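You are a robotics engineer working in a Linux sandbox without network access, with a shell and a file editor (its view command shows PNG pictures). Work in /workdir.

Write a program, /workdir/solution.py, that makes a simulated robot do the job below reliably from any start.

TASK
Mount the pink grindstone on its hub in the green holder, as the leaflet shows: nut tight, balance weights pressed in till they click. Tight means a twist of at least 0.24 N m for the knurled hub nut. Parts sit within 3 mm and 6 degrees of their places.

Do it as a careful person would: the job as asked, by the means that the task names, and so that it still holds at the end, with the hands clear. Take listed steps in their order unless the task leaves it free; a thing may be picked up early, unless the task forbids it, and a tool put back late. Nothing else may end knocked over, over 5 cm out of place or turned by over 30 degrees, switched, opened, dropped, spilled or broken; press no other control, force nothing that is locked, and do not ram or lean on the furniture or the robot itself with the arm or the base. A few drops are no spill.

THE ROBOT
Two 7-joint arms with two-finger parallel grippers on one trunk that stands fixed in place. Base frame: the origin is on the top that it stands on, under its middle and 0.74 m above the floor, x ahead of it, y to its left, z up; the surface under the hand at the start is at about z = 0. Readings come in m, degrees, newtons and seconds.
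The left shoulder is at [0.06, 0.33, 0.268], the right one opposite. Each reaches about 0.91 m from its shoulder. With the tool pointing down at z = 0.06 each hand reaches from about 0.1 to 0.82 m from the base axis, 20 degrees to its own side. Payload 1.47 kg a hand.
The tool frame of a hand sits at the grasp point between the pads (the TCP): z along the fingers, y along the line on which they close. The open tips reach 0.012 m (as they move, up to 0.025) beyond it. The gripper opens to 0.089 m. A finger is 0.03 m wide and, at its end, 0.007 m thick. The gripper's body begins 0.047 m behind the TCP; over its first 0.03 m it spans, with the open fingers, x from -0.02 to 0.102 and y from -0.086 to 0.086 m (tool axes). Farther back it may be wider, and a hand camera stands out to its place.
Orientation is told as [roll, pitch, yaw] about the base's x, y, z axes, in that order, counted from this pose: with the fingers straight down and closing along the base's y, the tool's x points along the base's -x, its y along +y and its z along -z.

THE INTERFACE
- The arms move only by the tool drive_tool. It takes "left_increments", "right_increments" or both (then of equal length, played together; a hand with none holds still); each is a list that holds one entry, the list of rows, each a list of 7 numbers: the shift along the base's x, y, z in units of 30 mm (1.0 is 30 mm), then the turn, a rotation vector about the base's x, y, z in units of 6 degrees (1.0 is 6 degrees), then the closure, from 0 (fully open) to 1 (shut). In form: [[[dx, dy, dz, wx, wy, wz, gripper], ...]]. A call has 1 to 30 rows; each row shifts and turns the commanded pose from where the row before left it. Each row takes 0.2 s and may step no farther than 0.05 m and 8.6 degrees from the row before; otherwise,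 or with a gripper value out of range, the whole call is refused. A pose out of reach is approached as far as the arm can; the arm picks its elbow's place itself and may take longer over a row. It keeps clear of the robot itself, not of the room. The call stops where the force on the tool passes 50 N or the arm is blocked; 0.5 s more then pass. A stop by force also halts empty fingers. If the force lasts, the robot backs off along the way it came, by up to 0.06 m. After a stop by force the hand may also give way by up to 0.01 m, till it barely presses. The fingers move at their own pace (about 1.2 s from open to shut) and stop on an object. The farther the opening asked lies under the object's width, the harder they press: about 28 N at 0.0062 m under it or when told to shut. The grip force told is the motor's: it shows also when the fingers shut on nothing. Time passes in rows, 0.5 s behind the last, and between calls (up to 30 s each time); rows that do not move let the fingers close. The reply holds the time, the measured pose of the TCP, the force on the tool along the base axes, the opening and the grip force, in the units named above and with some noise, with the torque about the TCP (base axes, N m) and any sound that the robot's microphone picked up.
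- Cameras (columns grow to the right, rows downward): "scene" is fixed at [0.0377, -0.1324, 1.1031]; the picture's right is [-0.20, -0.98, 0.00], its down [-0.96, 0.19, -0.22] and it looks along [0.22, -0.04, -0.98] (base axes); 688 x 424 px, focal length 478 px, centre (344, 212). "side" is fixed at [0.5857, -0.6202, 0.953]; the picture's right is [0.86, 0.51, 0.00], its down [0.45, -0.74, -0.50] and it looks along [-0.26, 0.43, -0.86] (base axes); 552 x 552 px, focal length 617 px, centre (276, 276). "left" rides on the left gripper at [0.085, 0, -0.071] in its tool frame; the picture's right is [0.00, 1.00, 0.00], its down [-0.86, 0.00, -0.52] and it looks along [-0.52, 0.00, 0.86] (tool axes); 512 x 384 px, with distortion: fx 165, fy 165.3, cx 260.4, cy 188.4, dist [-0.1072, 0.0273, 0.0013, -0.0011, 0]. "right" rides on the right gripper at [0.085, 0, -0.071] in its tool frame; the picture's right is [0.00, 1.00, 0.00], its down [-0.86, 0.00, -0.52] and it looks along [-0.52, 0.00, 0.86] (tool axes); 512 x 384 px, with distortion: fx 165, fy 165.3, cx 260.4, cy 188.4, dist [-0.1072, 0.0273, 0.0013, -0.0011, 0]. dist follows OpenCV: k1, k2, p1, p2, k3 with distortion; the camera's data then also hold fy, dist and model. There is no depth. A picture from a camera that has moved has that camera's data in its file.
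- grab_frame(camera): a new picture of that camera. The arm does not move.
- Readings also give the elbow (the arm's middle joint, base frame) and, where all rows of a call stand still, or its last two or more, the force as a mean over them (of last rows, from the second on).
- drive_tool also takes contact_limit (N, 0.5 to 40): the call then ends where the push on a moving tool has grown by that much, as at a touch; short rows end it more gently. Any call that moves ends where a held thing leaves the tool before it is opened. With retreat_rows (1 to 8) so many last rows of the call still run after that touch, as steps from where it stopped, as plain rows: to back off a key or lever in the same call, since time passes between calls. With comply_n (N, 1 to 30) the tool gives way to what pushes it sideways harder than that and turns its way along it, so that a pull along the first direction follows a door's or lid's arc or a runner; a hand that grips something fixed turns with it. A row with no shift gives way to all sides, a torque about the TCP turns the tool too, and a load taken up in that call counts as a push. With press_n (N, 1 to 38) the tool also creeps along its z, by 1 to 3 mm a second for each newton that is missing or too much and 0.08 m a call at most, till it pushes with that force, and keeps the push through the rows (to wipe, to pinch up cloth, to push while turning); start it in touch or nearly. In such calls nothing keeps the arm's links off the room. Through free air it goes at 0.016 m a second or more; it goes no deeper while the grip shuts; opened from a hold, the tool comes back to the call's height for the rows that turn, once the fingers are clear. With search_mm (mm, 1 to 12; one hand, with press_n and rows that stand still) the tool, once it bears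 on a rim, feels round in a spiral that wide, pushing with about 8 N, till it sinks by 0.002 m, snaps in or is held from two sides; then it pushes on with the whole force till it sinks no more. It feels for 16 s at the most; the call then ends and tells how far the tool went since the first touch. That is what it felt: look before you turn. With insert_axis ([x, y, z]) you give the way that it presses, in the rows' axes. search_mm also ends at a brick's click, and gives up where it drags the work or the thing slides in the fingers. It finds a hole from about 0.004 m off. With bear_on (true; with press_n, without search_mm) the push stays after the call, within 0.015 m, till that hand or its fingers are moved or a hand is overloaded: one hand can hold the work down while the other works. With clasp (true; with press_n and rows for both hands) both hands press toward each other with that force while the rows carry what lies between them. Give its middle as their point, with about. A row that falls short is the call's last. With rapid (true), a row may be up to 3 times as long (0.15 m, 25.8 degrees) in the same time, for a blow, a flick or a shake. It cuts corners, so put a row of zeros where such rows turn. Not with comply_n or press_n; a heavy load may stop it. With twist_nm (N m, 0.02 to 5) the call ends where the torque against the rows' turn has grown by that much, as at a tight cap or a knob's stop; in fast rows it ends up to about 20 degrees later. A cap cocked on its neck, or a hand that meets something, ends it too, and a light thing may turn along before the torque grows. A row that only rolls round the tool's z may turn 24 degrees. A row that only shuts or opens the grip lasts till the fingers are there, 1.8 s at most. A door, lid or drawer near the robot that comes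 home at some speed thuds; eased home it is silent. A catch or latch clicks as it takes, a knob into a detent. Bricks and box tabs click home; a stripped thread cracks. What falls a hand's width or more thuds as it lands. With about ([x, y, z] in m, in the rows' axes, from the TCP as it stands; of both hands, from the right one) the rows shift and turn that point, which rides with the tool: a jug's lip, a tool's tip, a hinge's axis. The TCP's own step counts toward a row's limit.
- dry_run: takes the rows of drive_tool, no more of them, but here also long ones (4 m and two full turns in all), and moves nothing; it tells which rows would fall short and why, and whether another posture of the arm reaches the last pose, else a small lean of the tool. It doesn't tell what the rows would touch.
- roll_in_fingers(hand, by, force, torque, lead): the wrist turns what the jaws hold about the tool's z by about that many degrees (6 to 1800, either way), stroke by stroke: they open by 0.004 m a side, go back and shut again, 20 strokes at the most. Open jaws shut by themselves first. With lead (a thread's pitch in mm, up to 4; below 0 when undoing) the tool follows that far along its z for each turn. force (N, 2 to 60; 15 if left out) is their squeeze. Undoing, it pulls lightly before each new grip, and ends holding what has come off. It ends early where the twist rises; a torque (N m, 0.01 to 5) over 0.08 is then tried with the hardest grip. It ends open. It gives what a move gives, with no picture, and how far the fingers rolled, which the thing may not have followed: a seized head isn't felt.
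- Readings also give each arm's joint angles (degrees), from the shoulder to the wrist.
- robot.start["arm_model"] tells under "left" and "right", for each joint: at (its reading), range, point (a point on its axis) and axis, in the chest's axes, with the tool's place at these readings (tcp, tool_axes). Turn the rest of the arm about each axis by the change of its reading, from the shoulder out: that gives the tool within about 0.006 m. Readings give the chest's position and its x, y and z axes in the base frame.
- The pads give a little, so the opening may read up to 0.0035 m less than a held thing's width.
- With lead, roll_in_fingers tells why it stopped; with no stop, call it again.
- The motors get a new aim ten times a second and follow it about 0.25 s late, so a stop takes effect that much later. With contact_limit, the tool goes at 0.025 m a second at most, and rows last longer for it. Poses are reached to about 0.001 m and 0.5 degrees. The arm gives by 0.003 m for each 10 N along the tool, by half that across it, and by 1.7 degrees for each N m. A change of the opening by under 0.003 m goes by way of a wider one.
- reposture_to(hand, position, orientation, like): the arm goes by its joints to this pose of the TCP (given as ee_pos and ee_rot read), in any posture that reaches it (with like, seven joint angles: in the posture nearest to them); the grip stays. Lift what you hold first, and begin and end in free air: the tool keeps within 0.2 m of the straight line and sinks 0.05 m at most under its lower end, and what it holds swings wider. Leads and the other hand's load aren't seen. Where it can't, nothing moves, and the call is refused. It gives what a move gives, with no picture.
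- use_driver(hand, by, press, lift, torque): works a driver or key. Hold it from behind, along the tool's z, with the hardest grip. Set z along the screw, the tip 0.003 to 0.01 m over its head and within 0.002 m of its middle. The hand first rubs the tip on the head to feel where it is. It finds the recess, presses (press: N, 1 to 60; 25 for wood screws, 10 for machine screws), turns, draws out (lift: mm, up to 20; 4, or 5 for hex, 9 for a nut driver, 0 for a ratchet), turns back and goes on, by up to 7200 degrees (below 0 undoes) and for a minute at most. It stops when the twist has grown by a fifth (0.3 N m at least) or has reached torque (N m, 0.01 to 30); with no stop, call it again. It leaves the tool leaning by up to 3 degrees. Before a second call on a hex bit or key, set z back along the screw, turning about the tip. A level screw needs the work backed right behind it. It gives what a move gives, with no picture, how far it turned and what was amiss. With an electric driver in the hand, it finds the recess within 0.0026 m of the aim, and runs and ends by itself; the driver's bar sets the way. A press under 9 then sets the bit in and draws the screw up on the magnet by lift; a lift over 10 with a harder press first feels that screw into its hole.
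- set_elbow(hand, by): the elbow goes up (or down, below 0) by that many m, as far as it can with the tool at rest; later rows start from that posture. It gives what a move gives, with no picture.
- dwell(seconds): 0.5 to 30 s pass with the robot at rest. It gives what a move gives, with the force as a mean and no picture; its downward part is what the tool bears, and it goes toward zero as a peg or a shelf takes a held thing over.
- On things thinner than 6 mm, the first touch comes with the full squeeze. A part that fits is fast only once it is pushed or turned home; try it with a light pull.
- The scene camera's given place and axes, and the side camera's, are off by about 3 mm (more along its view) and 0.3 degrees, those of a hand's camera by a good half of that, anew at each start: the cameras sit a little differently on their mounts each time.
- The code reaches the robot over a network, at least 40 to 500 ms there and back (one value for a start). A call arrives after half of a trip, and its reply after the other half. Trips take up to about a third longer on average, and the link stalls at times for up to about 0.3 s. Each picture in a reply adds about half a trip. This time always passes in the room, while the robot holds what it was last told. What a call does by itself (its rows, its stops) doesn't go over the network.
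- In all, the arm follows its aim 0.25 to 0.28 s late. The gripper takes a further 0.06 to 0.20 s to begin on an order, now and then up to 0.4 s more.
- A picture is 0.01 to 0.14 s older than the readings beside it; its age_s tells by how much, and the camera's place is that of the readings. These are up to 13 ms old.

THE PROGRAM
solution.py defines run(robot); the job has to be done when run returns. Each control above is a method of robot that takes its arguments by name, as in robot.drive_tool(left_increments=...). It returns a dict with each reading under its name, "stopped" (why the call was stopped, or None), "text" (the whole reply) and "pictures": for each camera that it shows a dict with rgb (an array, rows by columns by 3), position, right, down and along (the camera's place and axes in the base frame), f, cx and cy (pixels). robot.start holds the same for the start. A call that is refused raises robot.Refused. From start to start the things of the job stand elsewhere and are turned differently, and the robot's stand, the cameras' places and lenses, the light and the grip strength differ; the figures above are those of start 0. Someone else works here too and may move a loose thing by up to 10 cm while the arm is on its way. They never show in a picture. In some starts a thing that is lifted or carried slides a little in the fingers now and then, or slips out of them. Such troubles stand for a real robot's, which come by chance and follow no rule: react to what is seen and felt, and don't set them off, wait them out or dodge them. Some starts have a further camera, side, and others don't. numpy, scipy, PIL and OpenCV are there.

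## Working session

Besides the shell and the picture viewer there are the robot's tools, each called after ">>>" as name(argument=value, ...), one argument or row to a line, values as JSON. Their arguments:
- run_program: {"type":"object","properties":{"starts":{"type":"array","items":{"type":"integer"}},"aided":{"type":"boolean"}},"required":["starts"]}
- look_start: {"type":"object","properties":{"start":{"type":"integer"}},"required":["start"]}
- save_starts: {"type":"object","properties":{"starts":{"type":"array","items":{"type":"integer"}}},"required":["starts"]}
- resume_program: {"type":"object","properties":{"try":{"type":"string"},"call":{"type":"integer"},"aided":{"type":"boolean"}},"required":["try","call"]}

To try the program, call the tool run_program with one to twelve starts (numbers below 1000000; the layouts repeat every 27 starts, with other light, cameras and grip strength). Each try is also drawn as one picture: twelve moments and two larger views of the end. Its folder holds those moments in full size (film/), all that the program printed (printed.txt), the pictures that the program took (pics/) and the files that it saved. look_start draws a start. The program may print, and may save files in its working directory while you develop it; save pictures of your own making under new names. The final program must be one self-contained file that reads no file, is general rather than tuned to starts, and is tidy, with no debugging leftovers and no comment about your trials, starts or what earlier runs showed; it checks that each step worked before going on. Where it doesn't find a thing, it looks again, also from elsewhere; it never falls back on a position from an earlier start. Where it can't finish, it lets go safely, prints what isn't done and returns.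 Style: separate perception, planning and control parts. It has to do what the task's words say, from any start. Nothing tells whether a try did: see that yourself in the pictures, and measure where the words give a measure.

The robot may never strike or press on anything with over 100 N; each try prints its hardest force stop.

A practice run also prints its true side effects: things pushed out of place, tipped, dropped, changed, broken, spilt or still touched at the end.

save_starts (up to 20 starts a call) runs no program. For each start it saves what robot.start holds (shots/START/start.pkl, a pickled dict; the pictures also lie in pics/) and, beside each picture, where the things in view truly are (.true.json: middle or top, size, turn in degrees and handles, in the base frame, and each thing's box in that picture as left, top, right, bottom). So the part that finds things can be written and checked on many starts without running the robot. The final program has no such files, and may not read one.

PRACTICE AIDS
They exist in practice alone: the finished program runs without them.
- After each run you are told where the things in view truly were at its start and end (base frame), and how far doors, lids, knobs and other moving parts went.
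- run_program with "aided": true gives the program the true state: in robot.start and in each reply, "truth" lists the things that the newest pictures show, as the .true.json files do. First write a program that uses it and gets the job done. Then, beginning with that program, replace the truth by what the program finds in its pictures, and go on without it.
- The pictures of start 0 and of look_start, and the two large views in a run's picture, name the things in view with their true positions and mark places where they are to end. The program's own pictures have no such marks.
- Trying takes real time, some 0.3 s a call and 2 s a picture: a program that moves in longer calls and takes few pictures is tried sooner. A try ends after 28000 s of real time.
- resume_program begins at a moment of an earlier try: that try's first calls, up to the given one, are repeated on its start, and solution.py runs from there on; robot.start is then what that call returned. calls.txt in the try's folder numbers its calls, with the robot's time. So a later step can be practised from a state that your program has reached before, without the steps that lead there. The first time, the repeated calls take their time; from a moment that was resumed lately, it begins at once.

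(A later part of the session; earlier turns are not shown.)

```bash
cd /workdir && cat src/p8_job.py
```

```text
SURVEY_SIDES = {"left": (0.38, 0.2), "right": (-0.33, -0.17)}
ATTEMPTS = 6
NUT_TORQUE = 0.31


class Slipped(Trouble):
    """A part has left the fingers."""


class Handler:
    """Takes up, carries and sets down parts with one hand."""

    def __init__(self, scout):
        self.scout, self.pilot, self.rig = scout, scout.pilot, scout.rig
        self.planner, self.bench = scout.planner, scout.bench

    def in_hand(self, hand):
        return self.pilot.held[hand].moved(self.rig.rotation(hand), self.rig.position(hand))

    def fetch(self, kind, seats, choice=None):
        """Takes up a loose part of a kind so that it can go to one of the seats; gives the hand."""
        spoilt = []
        for attempt in range(2 * ATTEMPTS):
            parts = [choice] if choice in self.bench.parts else self.scout.loose(kind)
            plans = [(part, *plan) for part in parts if (plan := self.planner.picking(part, seats, spoilt))]
            if not plans:
                raise Trouble(f"no hand has room to take the {kind} at {parts[0].middle.round(3)} to its place")
            part, stance, held = min(plans, key=lambda plan: plan[1].cost - 10 * plan[0].lying)
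            self.rig.set_opening(stance.hand, part.shape.grip_width + JAW_ROOM)
            if not self.pilot.reach(stance):
                spoilt.append(stance)
                continue
            views = self.scout.look(stance.hand)
            if not self.scout.confirm(part, views):
                self.scout.lose(part)
            elif attempt == 0 and (strays := self.scout.strayed(views, part.middle)):
                self.scout.search_near(strays[0].middle)
            elif self.grasp(part, stance, held):
                return stance.hand
            else:
                spoilt.append(stance)
        raise Trouble(f"the {kind} could not be taken up")

    def grasp(self, part, stance, held):
        """Goes down to a part, grips it and comes back up; tells whether it is in the hand."""
        rig, hand, rotation = self.rig, stance.hand, stance.rotation
        aloft = backing(rotation, part.shape.height * part.axis[2] * 0.5 + 0.018)
        if not rig.reaches(hand, part.foot - rotation @ held.foot, rotation):
            return False
        rig.move(hand, part.foot - rotation @ held.foot + aloft, rotation)
        if self.scout.confirm(part, self.scout.look(hand)):
            position = part.foot - rotation @ held.foot
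            touched = (rig.align(hand, position + 0.8 * aloft, rotation)
                       or rig.align(hand, position, rotation, speed=0.025, contact_limit=5))
            if not touched or np.linalg.norm(rig.position(hand) - position) < 0.002:
                rig.set_opening(hand, part.shape.grip_width - 0.003 if part.kind == "blotter" else 0.0)
                self.pilot.held[hand] = replace(held, foot=part.seen_from(*rig.pose(hand)[::-1]).foot * [1, 0, 1])
                if self.pilot.holds(hand):
                    self.bench.parts.remove(part)
                    rig.shift(hand, LIFT_OFF * UP, speed=0.02)
                    rig.move(hand, stance.position, rotation)
                    return True
                self.pilot.held[hand] = None
                rig.set_opening(hand, part.shape.grip_width + JAW_ROOM)
        rig.move(hand, stance.position, rotation)
        return False

    def check_grip(self, hand):
        """Measures how the part sits between the fingers."""
        if not self.pilot.holds(hand):
            raise Slipped(f"the {self.pilot.held[hand].kind} slipped out of the {hand} hand")
        part, support = fit_held(self.scout.look(hand), self.in_hand(hand), self.rig.rotation(hand))
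        if support > 0.3:
            self.pilot.held[hand] = part.seen_from(*self.rig.pose(hand)[::-1])

    def bring(self, hand, seats, entry):
        """Takes the held part, upright, to just over the height at which it enters a seat; gives that seat."""
        options = seats(self.pilot.held[hand])
        stance = self.pilot.reach_any(self.planner.placings(hand, self.pilot.held[hand], options))
        if not stance:
            raise Trouble(f"the {hand} arm finds no way to the place of the {self.pilot.held[hand].kind}")
        seat = min((foot for foot, _ in options), key=lambda foot: level_gap(foot, self.in_hand(hand).foot))
        for clearance in (0.012, 0.004):
            self.check_grip(hand)
            held = self.pilot.held[hand]
            rotation = tool_rotation(pitch_of(held), azimuth(stance.rotation[:, 1]) - 90)
            position = seat * [1, 1, 0] + (entry + clearance) * UP - rotation @ held.foot
            self.rig.align(hand, position, rotation, speed=0.025, contact_limit=6)
        return seat

    def rise(self, hand, seat):
        """How far the held part is over its seat."""
        return self.in_hand(hand).foot[2] - seat[2]

    def lower(self, hand, seat, force):
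        """Lowers the held part till it bears on something."""
        self.rig.feel([hand], -(self.rise(hand, seat) + 0.004) * UP, force)

    def feel_in(self, hand, seat, force):
        """Lowers the held part; if it bears on a rim, feels round for the way in."""
        self.lower(hand, seat, force)
        if self.rise(hand, seat) > 0.003 and self.pilot.holds(hand):
            self.rig.stand(hand, 3, press_n=force, search_mm=3, insert_axis=[0, 0, -1])

    def release(self, hand):
        """Lets go and rises clear; gives the part as it was last held."""
        part, rig = self.in_hand(hand), self.rig
        rig.set_opening(hand, part.shape.grip_width + (0.008 if part.kind == "weight" else JAW_ROOM))
        self.pilot.held[hand] = None
        self.withdraw(hand)
        return part

    def withdraw(self, hand):
        rig = self.rig
        rig.shift(hand, backing(rig.rotation(hand), 0.015), speed=0.03)
        rig.shift(hand, max(CARRY_HEIGHT + 0.03 - rig.position(hand)[2], 0.005) * UP)

    def set_aside(self, part):
        """Moves a loose part to a free spot on the bench."""
        spots = self.planner.free_spots(part)

        def seats(_):
            return list(itertools.product(spots, YAWS[::2]))

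        hand = self.fetch(part.kind, seats, part)
        self.lower(hand, self.bring(hand, seats, 0.0), 3)
        self.bench.parts.append(self.release(hand))


class StoneBearer:
    """Takes the stone from its rest to the hub between both hands."""

    def __init__(self, scout):
        self.scout, self.pilot, self.rig = scout, scout.pilot, scout.rig
        self.planner, self.bench = scout.planner, scout.bench
        self.cradle, self.stone = None, None

    def inward(self, hand):
        return unit(self.rig.rotation(hand)[:, 2] * [1, 1, 0])

    def go_to(self, foot, gap, speed, **options):
        ways = {hand: self.cradle.pose(hand, foot, gap)[0] - self.rig.position(hand) for hand in HANDS}
        return self.rig.move_both(ways, speed, **options)

    def squeeze(self):
        """Brings the hands' push on the stone's rim to what its hold needs; tells whether that was reached."""
        wanted = 7.0 if self.cradle.touch < 0 else 18.0
        for _ in range(7):
            lacks = {hand: wanted + self.rig.force(hand) @ self.inward(hand) for hand in HANDS}
            if abs(np.mean(list(lacks.values()))) < 2:
                return True
            self.rig.move_both({hand: min(lacks[hand] / 4500, 0.002) * self.inward(hand) for hand in HANDS}, 0.01)
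        return False

    def take(self, stone, cradle):
        """Lifts the stone; tells whether it came up."""
        rig, self.cradle = self.rig, cradle
        for hand in HANDS:
            rig.set_opening(hand, cradle.opening)
            stance = self.planner.stance_at(hand, *cradle.pose(hand, carried(stone.foot), cradle.free_gap))
            if not self.pilot.reach(stance, other_stays=hand == HANDS[1]):
                return False
        if not self.scout.confirm(stone, self.scout.look(*HANDS)):
            self.scout.lose(stone)
            return False
        if not all(rig.reaches(hand, *cradle.pose(hand, stone.foot, 0.0)) for hand in HANDS):
            return False
        self.go_to(stone.foot + 0.045 * UP, cradle.free_gap, 0.08)
        if self.scout.confirm(stone, self.scout.look(*HANDS)):
            touched = any(self.go_to(stone.foot, gap, 0.02, contact_limit=6) for gap in (cradle.free_gap, 0.002))
            if not touched and self.squeeze():
                self.bench.parts.remove(stone)
                self.stone = stone
                self.bear(stone.foot + 0.012 * UP, 0.015)
                self.squeeze()
                self.bear(carried(stone.foot), 0.05)
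                return True
            self.go_to(stone.foot + (rig.position("left") - cradle.pose("left", stone.foot, 0)[0]) * UP,
                       cradle.free_gap, 0.02)
        self.go_to(carried(stone.foot), cradle.free_gap, 0.05)
        return False

    def bear(self, foot, speed, swing=0.0):
        """Carries the stone, level, to a place."""
        twist = swing * UP + np.degrees(np.cross(self.stone.axis, UP))
        if self.rig.carry(self.stone.foot, foot - self.stone.foot, twist, speed):
            raise Slipped("the arms were stopped while they carried the stone")
        self.stone = Part("stone", foot)

    def check_hold(self):
        """Measures how the stone lies between the hands."""
        guesses = [self.stone.moved(np.eye(3), -sunk * UP) for sunk in (0.0, 0.003, 0.006)]
        stone, support = fit_part(self.scout.look(*HANDS), guesses, np.eye(3), 0.005, LEVEL)
        if support < LEAST_SUPPORT["stone"]:
            raise Slipped("the stone is no longer between the hands")
        self.stone = stone

    def put_on(self):
        """Sets the lifted stone on the hub."""
        origin = self.bench.holder.origin
        self.check_hold()
        self.bear(carried(origin), 0.06, self.cradle.swing)
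        self.squeeze()
        for height in (STUD_TOP + 0.006, SPIGOT_TOP + 0.006, SPIGOT_TOP + 0.003):
            self.check_hold()
            self.bear(origin + height * UP, 0.02)
        self.rig.feel(HANDS, (STONE_SEAT - 0.003 - self.stone.foot[2]) * UP, 8)

    def let_go(self):
        rig = self.rig
        rig.move_both({hand: -(self.cradle.free_gap + 0.004) * self.inward(hand) for hand in HANDS}, 0.01)
        rig.move_both({hand: max(CARRY_HEIGHT + 0.01 - rig.position(hand)[2], 0.005) * UP for hand in HANDS}, 0.06)
        stone, self.stone = self.stone, None
        return stone


class Job:
    """The steps of the leaflet. Each one looks or feels whether it worked, and tries again if not."""

    def __init__(self, scout):
        self.scout, self.pilot, self.rig = scout, scout.pilot, scout.rig
        self.planner, self.bench = scout.planner, scout.bench
        self.handler, self.bearer = Handler(scout), StoneBearer(scout)
        self.failed_cradles, self.empty_holes = [], []

    def on_axis(self, height):
        return lambda _: [(self.bench.holder.origin + height * UP, yaw) for yaw in YAWS]

    def in_holes(self, held):
        """The fingers stay on the weight's outer side."""
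        return [(hole * [1, 1, 0] + WEIGHT_SEAT * UP, azimuth(hole - self.bench.holder.origin) + 180 * (held.middle[0] < 0))
                for hole in self.empty_holes]

    def persist(self, step):
        """Repeats a step till it tells that it worked."""
        for _ in range(ATTEMPTS):
            try:
                if step():
                    return
            except Slipped as slip:
                print(f"{slip}; looking for it")
                for part in self.empty_hands():
                    self.scout.lose(part)
        raise Trouble(f"it failed {ATTEMPTS} times")

    def empty_hands(self):
        """Lets go of everything; gives the parts as they were last held."""
        parts = [self.handler.release(hand) for hand in HANDS if self.pilot.held[hand]]
        return parts + [self.bearer.let_go()] if self.bearer.stone else parts

    def inspect(self, hand, kind, seat):
        """Whether a part that was just let go sits at its height on the holder's axis."""
        origin = self.bench.holder.origin
        part, support = fit_stacked(self.scout.circle_stack(hand, 2), kind, origin, spaced(seat, seat + 0.027, 0.003))
        if support < 0.8 * LEAST_SUPPORT[kind]:
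            self.scout.lose(part)
            return False
        if np.linalg.norm(part.foot - origin - seat * UP) < 0.0025 and part.axis[2] > np.cos(np.radians(5)):
            part = Part(kind, part.foot * [1, 1, 0] + seat * UP, mounted=True)
        self.bench.parts.append(part)
        return part.mounted

    def mount_hub(self):
        """The square foot is turned on the socket's rim till it drops in."""
        rig, handler, seats = self.rig, self.handler, self.on_axis(HUB_SEAT)
        hand = handler.fetch("hub", seats)
        seat = handler.bring(hand, seats, COLLAR_TOP)
        handler.lower(hand, seat, 5)
        angle = self.planner.swing(rig.stance(hand), seat, 100.0, rig.opening(hand))
        if handler.rise(hand, seat) > 0.005 and angle:
            turns = turn(np.outer(np.linspace(0, angle, MOST_ROWS + 1)[1:], UP))
            rig.follow({hand: (seat + turns @ (rig.position(hand) - seat), turns @ rig.rotation(hand))},
                       press_n=6, insert_axis=[0, 0, -1], twist_nm=0.15)
            rig.stand(hand, 10, press_n=6, insert_axis=[0, 0, -1])
        handler.release(hand)
        return self.inspect(hand, "hub", HUB_SEAT)

    def mount_ring(self, kind, height):
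        handler, seats = self.handler, self.on_axis(height)
        hand = handler.fetch(kind, seats)
        seat = handler.bring(hand, seats, SPIGOT_TOP)
        if kind == "blotter":
            handler.lower(hand, seat, 3)
        else:
            handler.feel_in(hand, seat, 6)
        handler.release(hand)
        return self.inspect(hand, kind, height)

    def clear_round_holder(self):
        """Moves away the loose parts that the mounted stone would put out of reach."""
        origin, stone = self.bench.holder.origin, SHAPES["stone"]
        for part in self.bench.loose():
            if part.kind != "stone" and level_gap(part.middle, origin) < stone.radius + part.shape.radius + 0.015:
                self.handler.set_aside(part)

    def mount_stone(self):
        self.clear_round_holder()
        stone = self.scout.loose("stone")[0]
        cradle = self.planner.cradling(stone, self.failed_cradles)
        if cradle is None:
            others = [part for part in self.bench.loose() if part is not stone]
            self.handler.set_aside(min(others, key=lambda part: level_gap(part.middle, stone.middle)))
            return False
        if not self.bearer.take(stone, cradle):
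            self.failed_cradles.append(cradle)
            return False
        self.bearer.put_on()
        self.bearer.let_go()
        return self.inspect("right", "stone", STONE_SEAT)

    def start_nut(self):
        handler, seats = self.handler, self.on_axis(NUT_START)
        hand = handler.fetch("nut", seats)
        handler.feel_in(hand, handler.bring(hand, seats, STUD_TOP), 5)
        handler.release(hand)
        return self.inspect(hand, "nut", NUT_START)

    def tighten_nut(self):
        rig, nut = self.rig, self.bench.stack("nut")[0]
        held, _ = next(grips(nut))
        stances = [replace(stance, cost=stance.cost + abs(stance.joints[6]) / 200) for hand in HANDS
                   for stance in self.planner.placings(hand, held, self.on_axis(NUT_SEAT)(held))]
        stance = self.pilot.reach_any(stances)
        if not stance:
            raise Trouble("no hand gets over the nut")
        hand = stance.hand
        rig.set_opening(hand, nut.shape.grip_width + JAW_ROOM)
        position = self.bench.holder.origin + nut.foot * UP - stance.rotation @ held.foot
        rig.align(hand, position, stance.rotation, speed=0.025, contact_limit=5)
        for _ in range(6):
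            reply = rig.call("roll_in_fingers", hand=hand, by=1800, force=20, torque=NUT_TORQUE, lead=THREAD_LEAD_MM)
            if reply["stopped"]:
                break
        tight = "rose to the torque" in (reply["stopped"] or "")
        rig.asked_opening[hand] = rig.opening(hand)
        self.handler.withdraw(hand)
        self.bench.parts.remove(nut)
        return self.inspect(hand, "nut", NUT_SEAT) and tight

    def find_holes(self):
        hand = min(HANDS, key=lambda hand: level_gap(self.rig.position(hand), self.bench.holder.origin))
        holes, clearness = find_holes(self.scout.circle_stack(hand, 3), self.bench.stack("flange")[0])
        self.empty_holes = list(holes)
        return clearness > 0.1

    def mount_weight(self):
        rig, handler = self.rig, self.handler
        hand = handler.fetch("weight", self.in_holes)
        seat = handler.bring(hand, self.in_holes, NUT_SEAT)
        rig.sounds.clear()
        handler.feel_in(hand, seat, 10)
        handler.release(hand)
        weight = Part("weight", seat, mounted=True)
        if not self.scout.confirm(replace(weight), self.scout.circle_stack(hand, 2)):
            self.scout.lose(weight)
            return False
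        print("SNAP", rig.sounds)
        self.bench.parts.append(weight)
        self.empty_holes = [hole for hole in self.empty_holes if level_gap(hole, seat) > 0.005]
        return True

    def steps(self):
        return [("put the hub in the holder", self.mount_hub),
                ("put on the first blotter", lambda: self.mount_ring("blotter", LOWER_BLOTTER_SEAT)),
                ("put on the stone", self.mount_stone),
                ("put on the second blotter", lambda: self.mount_ring("blotter", UPPER_BLOTTER_SEAT)),
                ("put on the outer flange", lambda: self.mount_ring("flange", FLANGE_SEAT)),
                ("set the nut on the stud", self.start_nut),
                ("tighten the nut", self.tighten_nut),
                ("find the flange's holes", self.find_holes),
                *[(f"press in the {which} weight", self.mount_weight) for which in ("first", "second", "third")]]


def run(robot):
    rig = Rig(robot)
    bench, views = find_bench(rig)
    scout = Scout(Pilot(rig, Planner(rig.chains, bench)))
    scout.survey(views)
    job = Job(scout)
    steps = job.steps()
    try:
        while steps:
            job.persist(steps[0][1])
            print("done:", steps.pop(0)[0])
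    except Trouble as trouble:
        print(f"Stopped: {trouble}. Not done: {'; '.join(name for name, _ in steps)}.")
```

```bash
cd /workdir && cat src/p1_model.py src/p6_control.py src/p7_scout.py
```

```text
"""Mounts a grindstone on its hub in the holder, in the order of the leaflet:
hub, blotter, stone, blotter, outer flange, nut, three balance weights.

The file has five parts: model, perception, planning, control and the job itself.
Lengths are in metres and angles in degrees, in the robot's base frame unless said otherwise.
"""
import itertools
from dataclasses import dataclass, field, replace

import cv2
import numpy as np
from scipy import ndimage
from scipy.optimize import least_squares
from scipy.spatial.distance import cdist
from scipy.spatial.transform import Rotation

# ======================================================================================
# Model: the parts, the bench and the robot
# ======================================================================================

HANDS = ("left", "right")
UP = np.array([0.0, 0.0, 1.0])
TOOL_DOWN = np.diag([-1.0, 1.0, -1.0])


class Trouble(Exception):
    """A step did not work; the message tells what was seen or felt."""


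def unit(vectors):
    return vectors / np.maximum(np.linalg.norm(vectors, axis=-1, keepdims=True), 1e-12)


def heading(angle):
    """Level unit vector(s) at an angle from the base's x."""
    angle = np.radians(angle)
    return np.stack([np.cos(angle), np.sin(angle), np.zeros_like(angle)], axis=-1)


def azimuth(vector):
    return np.degrees(np.arctan2(vector[..., 1], vector[..., 0]))


def wrap(angle, period=360.0):
    return (angle + period / 2) % period - period / 2


def turn(vector):
    """Rotation matrix of a rotation vector."""
    return Rotation.from_rotvec(np.array(vector, float), degrees=True).as_matrix()


def tool_rotation(pitch, yaw):
    """Tool axes with a level closing line; a positive pitch raises the hand's camera."""
    return turn(np.multiply.outer(yaw, UP)) @ turn([0, pitch, 0]) @ TOOL_DOWN


def level_gap(a, b):
    return np.linalg.norm((a - b)[..., :2], axis=-1)


def lattice(*ranges):
    """All combinations of the values given for each coordinate, one to a row."""
    return np.stack(np.meshgrid(*ranges, indexing="ij"), axis=-1).reshape(-1, len(ranges))


def spaced(low, high, step):
    return np.linspace(low, high, int(np.ceil((high - low) / step - 1e-9)) + 1)


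def other(hand):
    return HANDS[1 - HANDS.index(hand)]


@dataclass(frozen=True)
class Shape:
    """A turned part: its sections as (radius, bottom, top) from the foot up, and its bore's radius."""
    sections: tuple
    bore: float = 0.0
    gripped: int = 0

    @property
    def radius(self):
        return max(section[0] for section in self.sections)

    @property
    def height(self):
        return self.sections[-1][2]

    @property
    def grip_width(self):
        return 2 * self.sections[self.gripped][0]


SHAPES = {
    "hub": Shape(((0.0165, 0.0, 0.012), (0.029, 0.012, 0.023), (0.0125, 0.023, 0.049),
                  (0.006, 0.049, 0.069)), gripped=2),
    "blotter": Shape(((0.029, 0.0, 0.002),), bore=0.013),
    "stone": Shape(((0.075, 0.0, 0.016),), bore=0.013),
    "flange": Shape(((0.029, 0.0, 0.012),), bore=0.013),
    "nut": Shape(((0.0145, 0.0, 0.018),), bore=0.0063),
    "weight": Shape(((0.003, 0.0, 0.006), (0.006, 0.006, 0.023)), gripped=1),
}
COUNTS = {"stone": 1, "blotter": 2, "flange": 1, "hub": 1, "nut": 1, "weight": 3}
STAND_HEIGHTS = {"stone": 0.030, "blotter": 0.020}

PLATE_HALF, PLATE_TOP = 0.055, 0.010
COLLAR_HALF, COLLAR_TOP = 0.0282, 0.044
HOLE_CIRCLE = 0.022
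THREAD_LEAD_MM = 1.75

# Heights of the parts' feet in the finished stack.
HUB_SEAT, LOWER_BLOTTER_SEAT, STONE_SEAT, UPPER_BLOTTER_SEAT = 0.032, 0.055, 0.057, 0.073
FLANGE_SEAT, NUT_SEAT, NUT_START, WEIGHT_SEAT = 0.0743, 0.0863, 0.096, 0.079
SPIGOT_TOP, STUD_TOP = (HUB_SEAT + section[2] for section in SHAPES["hub"].sections[2:])

LEAFLET_WIDTH, LEAFLET_LENGTH, LEAFLET_SLOPE = 0.42, 0.305, 60.5
# The bench top around the holder: towards the wall behind the leaflet, and to the left.
BENCH_DEPTH, BENCH_WIDTH = (-0.38, 0.45), (-0.60, 0.64)


@dataclass(eq=False)
class Part:
    """Where a part is believed to be: the middle of its foot and its axis from there."""
    kind: str
    foot: np.ndarray
    axis: np.ndarray = field(default_factory=UP.copy)
    mounted: bool = False

    @property
    def shape(self):
        return SHAPES[self.kind]

    @property
    def middle(self):
        return self.foot + self.axis * self.shape.height / 2

    @property
    def lying(self):
        return self.axis[2] < 0.7

    @property
    def frame(self):
        """The least rotation that takes the base's z to the part's axis."""
        across = np.cross(UP, self.axis)
        return turn(unit(across) * np.degrees(np.arctan2(np.linalg.norm(across), self.axis[2])))

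    def moved(self, rotation, shift):
        return replace(self, foot=rotation @ self.foot + shift, axis=rotation @ self.axis)

    def seen_from(self, rotation, origin):
        """The part in the axes of a tool."""
        return self.moved(rotation.T, -rotation.T @ origin)


@dataclass
class Place:
    """A spot on the bench with a direction."""
    origin: np.ndarray
    yaw: float

    def to_base(self, points):
        return np.asarray(points, float) @ turn(self.yaw * UP).T + self.origin

    def to_local(self, points):
        return (points - self.origin) @ turn(self.yaw * UP)


def leaflet_points(across, up):
    """Points of the sheet, in the axes of a Place at the middle of its lower edge."""
    slope = np.radians(LEAFLET_SLOPE)
    return np.stack(np.broadcast_arrays(up * np.cos(slope), across, up * np.sin(slope)), axis=-1)


def spheres(points, radius):
    """Obstacles are rows of x, y, z and radius."""
    points = np.reshape(points, (-1, 3))
    return np.column_stack([points, np.broadcast_to(radius, len(points))])


FULL_OPENING = 0.0888
FINGER_HALF = 0.0155
CAMERA_IN_TOOL = np.array([0.085, 0.0, -0.071])
MAST = np.vstack([
    spheres(lattice(spaced(-0.10, 0.061, 0.02), [-0.017, 0.0, 0.017], [0.07, 0.088]), 0.016),
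    spheres([0.0, 0.0, 0.025], 0.056),
    spheres(np.linspace([0.0, 0.0, 0.1], [-0.23, 0.0, 1.0], 26), 0.026)])


def tip_depth(opening):
    """How far the fingertips reach beyond the TCP."""
    return np.sqrt(0.055 ** 2 - (opening / 2 - 0.009) ** 2) - 0.03


def hand_boxes(narrow, wide):
    """Boxes (low and high corner, tool axes) that hold the hand at all openings in a range."""
    tip = tip_depth(np.clip(0.018, narrow, wide))
    inner, outer = narrow / 2, wide / 2
    finger = np.array([
        [[-FINGER_HALF, inner, tip - 0.011], [FINGER_HALF, outer + 0.007, tip]],
        [[-FINGER_HALF, inner, tip - 0.042], [FINGER_HALF, outer + 0.014, tip - 0.011]],
        [[-0.02, inner, tip - 0.068], [0.02, outer + 0.032, tip - 0.042]],
        [[-0.02, 0.02, -0.11], [0.02, 0.055 + 0.7 * outer, tip - 0.062]]])
    mirrored = np.sort(finger * [1, -1, 1], axis=1)
    body = np.array([
        [[-0.039, -0.054, -0.15], [0.039, 0.054, -0.052]],
        [[-0.06, -0.03, -0.125], [-0.03, 0.03, -0.08]],
        [[0.03, -0.022, -0.11], [0.113, 0.022, -0.062]],
        [[-0.046, -0.046, -0.25], [0.046, 0.046, -0.15]]])
    return np.concatenate([finger, mirrored, body])


class Chain:
    """Kinematics of one arm; all methods work on many postures at once."""

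    def __init__(self, start, hand):
        model = start["arm_model"][hand]
        axes, chest = np.array(start["chest axes"]), np.array(start["chest position"])
        self.reference = np.array(model["at"])
        self.limits = np.array(model["range"]).T
        self.points = np.array(model["point"]) @ axes + chest
        self.axes = unit(np.array(model["axis"]) @ axes)
        self.tcp = np.array(model["tcp"]) @ axes + chest
        self.tool = (np.array(model["tool_axes"]) @ axes).T
        self.shoulder = self.points[0]
        self.column = spheres(np.linspace(self.shoulder * [1, 1, 0], self.shoulder, 9),
                              [0.066, 0.056, 0.056, 0.056, 0.056, 0.056, 0.06, 0.075, 0.09])

    def forward(self, joints):
        """TCP, tool axes, and a point and the axis of each joint."""
        angles = np.atleast_2d(joints) - self.reference
        rotation, shift = np.tile(np.eye(3), (len(angles), 1, 1)), np.zeros((len(angles), 3))
        points, axes = [], []
        for point, axis, angle in zip(self.points, self.axes, angles.T):
            points.append(rotation @ point + shift)
            axes.append(rotation @ axis)
            rotation = rotation @ turn(np.outer(angle, axis))
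            shift = points[-1] - rotation @ point
        return (rotation @ self.tcp + shift, rotation @ self.tool,
                np.stack(points, axis=1), np.stack(axes, axis=1))

    def links(self, joints):
        """Spheres along the upper arm, the forearm and the wrist."""
        points = self.forward(joints)[2]
        spans = ((1, 3, [0.08] * 5), (3, 5, [0.08, 0.075, 0.065, 0.06, 0.06, 0.07]), (5, 6, [0.07, 0.05]))
        rows = []
        for first, last, radii in spans:
            for step, radius in enumerate(radii, 1):
                centre = points[:, first] + (points[:, last] - points[:, first]) * step / len(radii)
                rows.append(spheres(centre, radius))
        return np.stack(rows, axis=1)

    def seed(self, positions, rotations):
        """Elbow-up postures that face the poses."""
        joints = np.tile([0.0, 0.0, 0.0, 110.0, 0.0, 70.0, 0.0], (len(positions), 1))
        wrists = positions - 0.25 * rotations[:, :, 2]
        joints[:, 0] = azimuth(wrists - self.shoulder) * np.sign(self.axes[0, 2])
        _, tool, _, axes = self.forward(joints)
        yaw = wrap(azimuth(rotations[:, :, 1]) - azimuth(tool[:, :, 1]))
        joints[:, 6] = yaw * np.sign(axes[:, 6, 2])
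        return joints

    def solve(self, positions, rotations, joints):
        """Postures near the given ones that reach the poses, and the strain of each (inf: none)."""
        joints, mobility = joints.copy(), np.array([1.0, 1.0, 0.4, 1.0, 1.0, 1.0, 1.0])
        unsolved = np.arange(len(joints))
        for _ in range(30):
            tcp, tool, points, axes = self.forward(joints[unsolved])
            twist = Rotation.from_matrix(rotations[unsolved] @ tool.transpose(0, 2, 1)).as_rotvec()
            error = np.hstack([positions[unsolved] - tcp, 0.3 * twist])
            rates = np.concatenate([np.cross(axes, tcp[:, None] - points), 0.3 * axes], axis=2)
            rates *= mobility[:, None]
            normal = rates.transpose(0, 2, 1) @ rates + 2e-4 * np.eye(6)
            step = np.degrees(rates @ np.linalg.solve(normal, error[..., None]))[..., 0] * mobility
            step /= np.maximum(1.0, np.abs(step).max(axis=1, keepdims=True) / 20)
            joints[unsolved] = np.clip(joints[unsolved] + step, self.limits[0] + 3, self.limits[1] - 3)
            unsolved = unsolved[np.linalg.norm(error, axis=1) > 3e-4]
            if not len(unsolved):
                break
        strain = self.strain(joints)
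        strain[unsolved] = np.inf
        return joints, strain

    def strain(self, joints):
        """About 0 for an easy posture; 1 and more near a joint's end, twisted or stretched out."""
        room = np.minimum(joints - self.limits[0], self.limits[1] - joints)
        cramped = np.clip(1 - room / [30, 15, 30, 12, 30, 20, 30], 0, None) ** 2
        twisted = (joints[:, 2] / 70) ** 2 + (joints[:, 4] / 110) ** 2
        stretched = np.clip((55 - joints[:, 3]) / 15, 0, None) ** 2
        return 2.5 * cramped.sum(axis=1) + twisted + stretched


# ======================================================================================
# Control: the robot's moves and readings
# ======================================================================================

ROW_SECONDS, ROW_SHIFT, ROW_TURN, MOST_ROWS = 0.2, 0.03, 6.0, 30


def eased(count):
    """Shares of a way, row by row, that start and end gently and then rest for a row."""
    share = np.append(np.arange(1, count + 1) / count, 1.0)
    return share * share * (3 - 2 * share)


class Rig:
    """The robot with its latest readings."""

    def __init__(self, robot):
        self.robot, self.state = robot, robot.start
        self.chains = {hand: Chain(robot.start, hand) for hand in HANDS}
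        self.asked_opening = {hand: self.opening(hand) for hand in HANDS}
        self.mounts = {hand: self.mount(hand, robot.start["pictures"][hand]) for hand in HANDS}
        self.mount_errors, self.bench_colours = {}, {}
        self.sounds = []

    def position(self, hand):
        return np.array(self.state[hand + "_ee_pos"])

    def rotation(self, hand):
        return Rotation.from_euler("xyz", self.state[hand + "_ee_rot"], degrees=True).as_matrix() @ TOOL_DOWN

    def pose(self, hand):
        return self.position(hand), self.rotation(hand)

    def opening(self, hand):
        return float(np.clip(self.state[hand + "_gripper_width"], 0, FULL_OPENING))

    def force(self, hand):
        return np.array(self.state[hand + "_contact_force"])

    def moment(self, hand):
        return np.array(self.state[hand + "_moment"])

    def joints(self):
        return {hand: np.array(self.state[hand + "_joint angles"]) for hand in HANDS}

    def stance(self, hand):
        return Stance(hand, *self.pose(hand), self.joints()[hand])

    def call(self, control, **arguments):
        """Calls a control, keeps its readings and sounds, and gives its reply."""
        reply = getattr(self.robot, control)(**arguments)
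        self.state = {**self.state, **reply}
        self.sounds += [line for line in reply["text"].splitlines() if line.startswith("heard")]
        return reply

    def mount(self, hand, picture):
        """The place and the axes of a hand's camera in the tool's axes."""
        position, rotation = self.pose(hand)
        return np.array([picture["position"] - position] + [picture[axis] for axis in CAMERA_AXES]) @ rotation

    def view(self, camera, picture):
        if camera in HANDS:
            position, rotation = self.pose(camera)
            offset, *axes = self.mounts[camera] @ rotation.T
            picture = {**picture, **dict(zip(CAMERA_AXES, axes)), "position": position + offset}
        links = np.vstack([MAST] + [np.vstack([self.chains[hand].column, self.chains[hand].links(joints)[0]])
                                    for hand, joints in self.joints().items()])
        hands = [(*self.pose(hand), hand_boxes(self.opening(hand), self.opening(hand))) for hand in HANDS]
        view = View(camera, picture, links, hands, self.bench_colours.get(camera))
        self.bench_colours[camera] = view.bench_colour
        view.remount(self.mount_errors.get(camera, np.zeros(6)))
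        return view

    def look(self, *cameras):
        """New views, taken with the arms at rest."""
        self.rest()
        return [self.view(camera, self.call("grab_frame", camera=camera)["pictures"][camera]) for camera in cameras]

    def rest(self, seconds=0.5):
        self.call("dwell", seconds=seconds)

    def rows(self, hand, positions, rotations):
        """The rows that take a hand from where it is through the given poses."""
        positions = np.vstack([self.position(hand), positions])
        rotations = np.concatenate([self.rotation(hand)[None], rotations])
        turns = Rotation.from_matrix(rotations[1:] @ rotations[:-1].transpose(0, 2, 1)).as_rotvec(degrees=True)
        closure = np.full(len(turns), 1 - self.asked_opening[hand] / FULL_OPENING)
        return np.column_stack([np.diff(positions, axis=0) / ROW_SHIFT, turns / ROW_TURN, closure]).tolist()

    def follow(self, paths, **options):
        """Takes each hand along its path of poses; gives the reason if that was stopped."""
        rows = {hand: self.rows(hand, *path) for hand, path in paths.items()}
        for first in range(0, len(next(iter(rows.values()))), MOST_ROWS):
            batch = {hand + "_increments": [rows[hand][first:first + MOST_ROWS]] for hand in rows}
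            stopped = self.call("drive_tool", **batch, **options)["stopped"]
            if stopped:
                return stopped
        return None

    def line(self, hand, position, rotation, shares):
        start, axes = self.pose(hand)
        twist = np.zeros(3) if rotation is None else Rotation.from_matrix(rotation @ axes.T).as_rotvec(degrees=True)
        return start + np.outer(shares, position - start), turn(np.outer(shares, twist)) @ axes

    def move(self, hand, position, rotation=None, speed=0.1, **options):
        """A straight move that starts and ends gently."""
        angle = 0.0 if rotation is None else Rotation.from_matrix(rotation @ self.rotation(hand).T).magnitude()
        count = max(np.linalg.norm(position - self.position(hand)) / (speed * ROW_SECONDS), np.degrees(angle) / 4.5)
        return self.follow({hand: self.line(hand, position, rotation, eased(int(count) + 2))}, **options)

    def align(self, hand, position, rotation, speed=0.1, **options):
        """A move, and further ones that take out what the arm has lagged behind."""
        for _ in range(4):
            stopped = self.move(hand, position, rotation, speed, **options)
            if stopped or np.linalg.norm(position - self.position(hand)) < 0.0003:
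                break
        return stopped

    def shift(self, hand, way, **options):
        return self.move(hand, self.position(hand) + way, **options)

    def move_both(self, ways, speed, **options):
        """Shifts both hands together, each by its own way."""
        shares = eased(int(max(map(np.linalg.norm, ways.values())) / (speed * ROW_SECONDS)) + 2)
        return self.follow({hand: self.line(hand, self.position(hand) + ways[hand], None, np.append(shares, 1.0))
                            for hand in HANDS}, **options)

    def carry(self, centre, way, twist, speed, **options):
        """Moves both hands as one body that shifts by a way and turns about a centre."""
        shares = eased(int(max(np.linalg.norm(way) / (speed * ROW_SECONDS), np.linalg.norm(twist) / 2.5)) + 2)
        turns, centres = turn(np.outer(shares, twist)), centre + np.outer(shares, way)
        return self.follow({hand: (centres + turns @ (self.position(hand) - centre), turns @ self.rotation(hand))
                            for hand in HANDS}, **options)

    def feel(self, hands, way, force, speed=0.008):
        """Moves hands at an even pace till a touch; tells whether there was one."""
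        count = int(np.linalg.norm(way) / (speed * ROW_SECONDS)) + 1
        shares = np.arange(1, count + 1) / count
        paths = {hand: self.line(hand, self.position(hand) + way, None, shares) for hand in hands}
        return self.follow(paths, contact_limit=force) is not None

    def stand(self, hand, count, **options):
        """Rows that do not move."""
        return self.follow({hand: self.line(hand, self.position(hand), None, np.ones(count))}, **options)

    def set_opening(self, hand, opening):
        opening = float(np.clip(opening, 0, FULL_OPENING))
        if abs(opening - self.asked_opening[hand]) > 1e-4:
            self.asked_opening[hand] = opening
            self.stand(hand, 1)

    def reaches(self, hand, position, rotation):
        """Whether the robot itself finds a straight move within its reach."""
        rows = self.rows(hand, *self.line(hand, position, rotation, np.linspace(0.1, 1, 10)))
        return "every row is in reach" in self.robot.dry_run(**{hand + "_increments": [rows]})["text"]

    def reposture(self, stance):
        """Goes to a stance by the joints; tells whether the robot took that on."""
        hand = stance.hand
        angles = Rotation.from_matrix(stance.rotation @ TOOL_DOWN).as_euler("xyz", degrees=True)
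        try:
            self.call("reposture_to", hand=hand, position=stance.position.tolist(),
                      orientation=angles.tolist(), like=stance.joints.tolist())
        except self.robot.Refused:
            return False
        return True

    def is_at(self, stance):
        return np.linalg.norm(self.position(stance.hand) - stance.position) < 0.005


class Pilot:
    """Takes the arms from stance to stance, and keeps track of what they hold."""

    def __init__(self, rig, planner):
        self.rig, self.planner = rig, planner
        self.held = dict.fromkeys(HANDS)

    def reach(self, goal, other_stays=False):
        """Goes to a stance; tells whether the hand got there."""
        hand, rig = goal.hand, self.rig
        for _ in range(2):
            idle = self.planner.arm_spheres(other(hand), rig.joints()[other(hand)])
            routes = self.planner.routes(rig.stance(hand), goal, rig.opening(hand), self.held[hand],
                                         idle if other_stays else idle[:0])
            for route in itertools.islice(routes, 8):
                if not other_stays:
                    postures = sweep([rig.joints()[hand]] + [stance.joints for stance in route])
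                    swept = self.planner.arm_spheres(hand, postures)
                    self.make_way(other(hand), np.vstack([swept, swept - [0, 0, 0.1, 0]]))
                if rig.reposture(route[0]):
                    if all(rig.is_at(before) and rig.reposture(stance) for before, stance in zip(route, route[1:])):
                        if rig.is_at(goal):
                            return True
                    break
        return False

    def reach_any(self, stances, other_stays=False):
        """Goes to the cheapest of the stances that can be reached; gives it, or None."""
        ranked = by_cost(stances, self.rig.joints())
        return next((stance for stance in ranked[:5] if self.reach(stance, other_stays)), None)

    def holds(self, hand):
        """Whether the opening still fits the held part."""
        return abs(self.rig.opening(hand) - self.held[hand].shape.grip_width + 0.0003) < 0.0018

    def make_way(self, hand, needed):
        """Moves an idle arm aside if it is near the space that the other one needs."""
        def room(stance):
            return min(sphere_gaps(self.planner.arm_spheres(hand, stance.joints), needed).min(), 0.12)

        present = room(self.rig.stance(hand))
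        if present < 0.05:
            self.reach_any([replace(rest, cost=rest.cost - 30 * room(rest)) for rest in self.planner.rests(hand)
                            if room(rest) > present + 0.01], other_stays=True)


# ======================================================================================
# The job
# ======================================================================================

def find_bench(rig):
    """The holder and the leaflet, with the views that showed them."""
    cameras = list(rig.robot.start["pictures"])
    views = [rig.view(camera, picture) for camera, picture in rig.robot.start["pictures"].items()]
    for _ in range(4):
        holder = find_holder(views)
        leaflet = holder and find_leaflet(views, holder)
        if leaflet:
            holder.yaw = leaflet.yaw + wrap(holder.yaw - leaflet.yaw, 90)
            return Bench(holder, leaflet, [np.zeros(3)] + [chain.shoulder for chain in rig.chains.values()]), views
        for hand in HANDS:
            homeward = unit((rig.chains[hand].shoulder - rig.position(hand)) * [1, 1, 0])
            rig.shift(hand, 0.05 * homeward + 0.02 * UP, contact_limit=8)
        views += rig.look(*cameras)
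    raise Trouble("no picture shows the holder and the leaflet")


class Scout:
    """Takes the cameras to where they show what is needed, and keeps the knowledge of the bench fresh."""

    def __init__(self, pilot):
        self.pilot, self.rig, self.planner, self.bench = pilot, pilot.rig, pilot.planner, pilot.planner.bench

    def look(self, *cameras):
        views = self.rig.look(*cameras)
        for view in views:
            view.screens = list(self.bench.parts)
        return views

    def look_from(self, eyes, hands=HANDS, pitches=(5, 20), yaws=YAWS):
        """A view from one of the given places, if a hand gets to any."""
        stance = self.pilot.reach_any([stance for hand in hands for stance in self.planner.outlooks(
            hand, eyes, pitches, self.rig.opening(hand), yaws)])
        return self.look(stance.hand) if stance else []

    def look_over(self, hand, depth, side):
        """A view from high over a place in the holder's axes, or from nearer to the holder."""
        places = [[depth * (2 * share - 1), side * share, 0.27] for share in (1.0, 0.85, 0.7, 0.5)]
        return self.look_from(self.bench.holder.to_base(places), [hand])

    def survey(self, views):
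        """Calibrates the hands' cameras on the holder and finds everything on the bench."""
        bench = self.bench
        unknown = lattice(spaced(*BENCH_DEPTH, 0.04), spaced(*BENCH_WIDTH, 0.04), [0.055])
        bench.stands = [spheres(bench.holder.to_base(unknown + np.outer(unknown[:, 0] > 0.2, 0.045 * UP)), 0.02)]
        for hand, sides in SURVEY_SIDES.items():
            for side in sides:
                views += self.look_over(hand, -0.04, side)
            views += self.circle_holder(hand)
        bench.holder, self.rig.mount_errors = calibrate(views, bench.holder)
        for view in views:
            view.remount(self.rig.mount_errors.get(view.camera, np.zeros(6)))
        bench.leaflet = find_leaflet(views, bench.holder) or bench.leaflet
        bench.fixtures = find_fixtures(bench, views)
        bench.note(find_loose_parts(bench, views, *bench.bounds()))
        if any(len(bench.loose(kind)) < count for kind, count in COUNTS.items()):
            self.search_bench()
        del bench.stands[0]

    def circle_holder(self, hand):
        """Close views of the holder from four sides, in turn along the fingers and from straight above."""
        rotations, views = tool_rotation(0.0, YAWS), []
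        wrists = np.copysign(1, self.rig.joints()[hand][6]) * np.array([135, 45, -45, -135])
        for wrist, aside in zip(wrists, (0.06, 0.0, 0.06, 0.0)):
            stances = self.planner.stances(
                hand, self.bench.holder.origin + 0.105 * UP - aside * rotations[:, :, 0], rotations, np.zeros(3),
                hand_boxes(FULL_OPENING, FULL_OPENING), self.planner.obstacles(), least=0.012)
            if self.pilot.reach_any([replace(stance, cost=abs(stance.joints[6] - wrist)) for stance in stances]):
                views += self.look(hand)
        return views

    def search_bench(self):
        views = [view for hand, sides in SURVEY_SIDES.items() for side in (1.1 * sides[0], 0.6 * sides[1])
                 for depth in (-0.14, 0.08) for view in self.look_over(hand, depth, side)]
        self.bench.note(find_loose_parts(self.bench, views, *self.bench.bounds()))

    def search_near(self, point):
        """Looks afresh, from three sides, at the bench around a point."""
        point, inward, views = point * [1, 1, 0], self.bench.holder.origin - point * [1, 1, 0], []
        for offset in 0.085 * heading(self.bench.holder.yaw + np.array([70.0, 180.0, 290.0])):
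            views += self.look_from([point + offset + share * inward + 0.24 * UP for share in (0.0, 0.25, 0.5)])
        self.bench.note(find_loose_parts(self.bench, views, point - 0.18, point + 0.18))

    def lose(self, part):
        """Forgets a part that is not where it was thought to be, and looks for it."""
        if part in self.bench.parts:
            self.bench.parts.remove(part)
        self.search_near(part.middle)

    def loose(self, kind):
        """The loose parts of a kind; at least one."""
        if not self.bench.loose(kind):
            self.search_bench()
        if not self.bench.loose(kind):
            raise Trouble(f"no loose {kind} is to be seen in a pose from which it can be mounted")
        return self.bench.loose(kind)

    @staticmethod
    def confirm(part, views):
        """Whether the views show a part where it is thought to be; if so, its place is made more exact."""
        seen, support = fit_resting(views, [part], 0.004)
        if support < LEAST_SUPPORT[part.kind]:
            return False
        part.foot, part.axis = seen.foot, seen.axis
        return True

    def strayed(self, views, point):
        """The loose parts near a point that the views should show plainly, but do not."""
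        def plain(part):
            points = part_spheres(part)[::5, :3]
            return any(in_sight(view, points, part.kind).all() for view in best_views(views, part.middle))

        return [part for part in self.bench.loose() if level_gap(part.middle, point) < 0.2 and plain(part)
                and fit_resting(views, [part], 0.004)[1] < 0.8 * LEAST_SUPPORT[part.kind]]

    def circle_stack(self, hand, count):
        """Close views of the stack from several sides."""
        views, first = [], azimuth(self.rig.rotation(hand)[:, 0])
        for bearing in first + np.arange(count) * 120.0:
            eyes = [self.bench.holder.origin + 0.05 * heading(bearing + swerve) + 0.225 * UP for swerve in (0, 35, -35)]
            views += self.look_from(eyes, [hand], (0,), bearing + np.array([180.0, 150.0, 210.0]))
        return views
```

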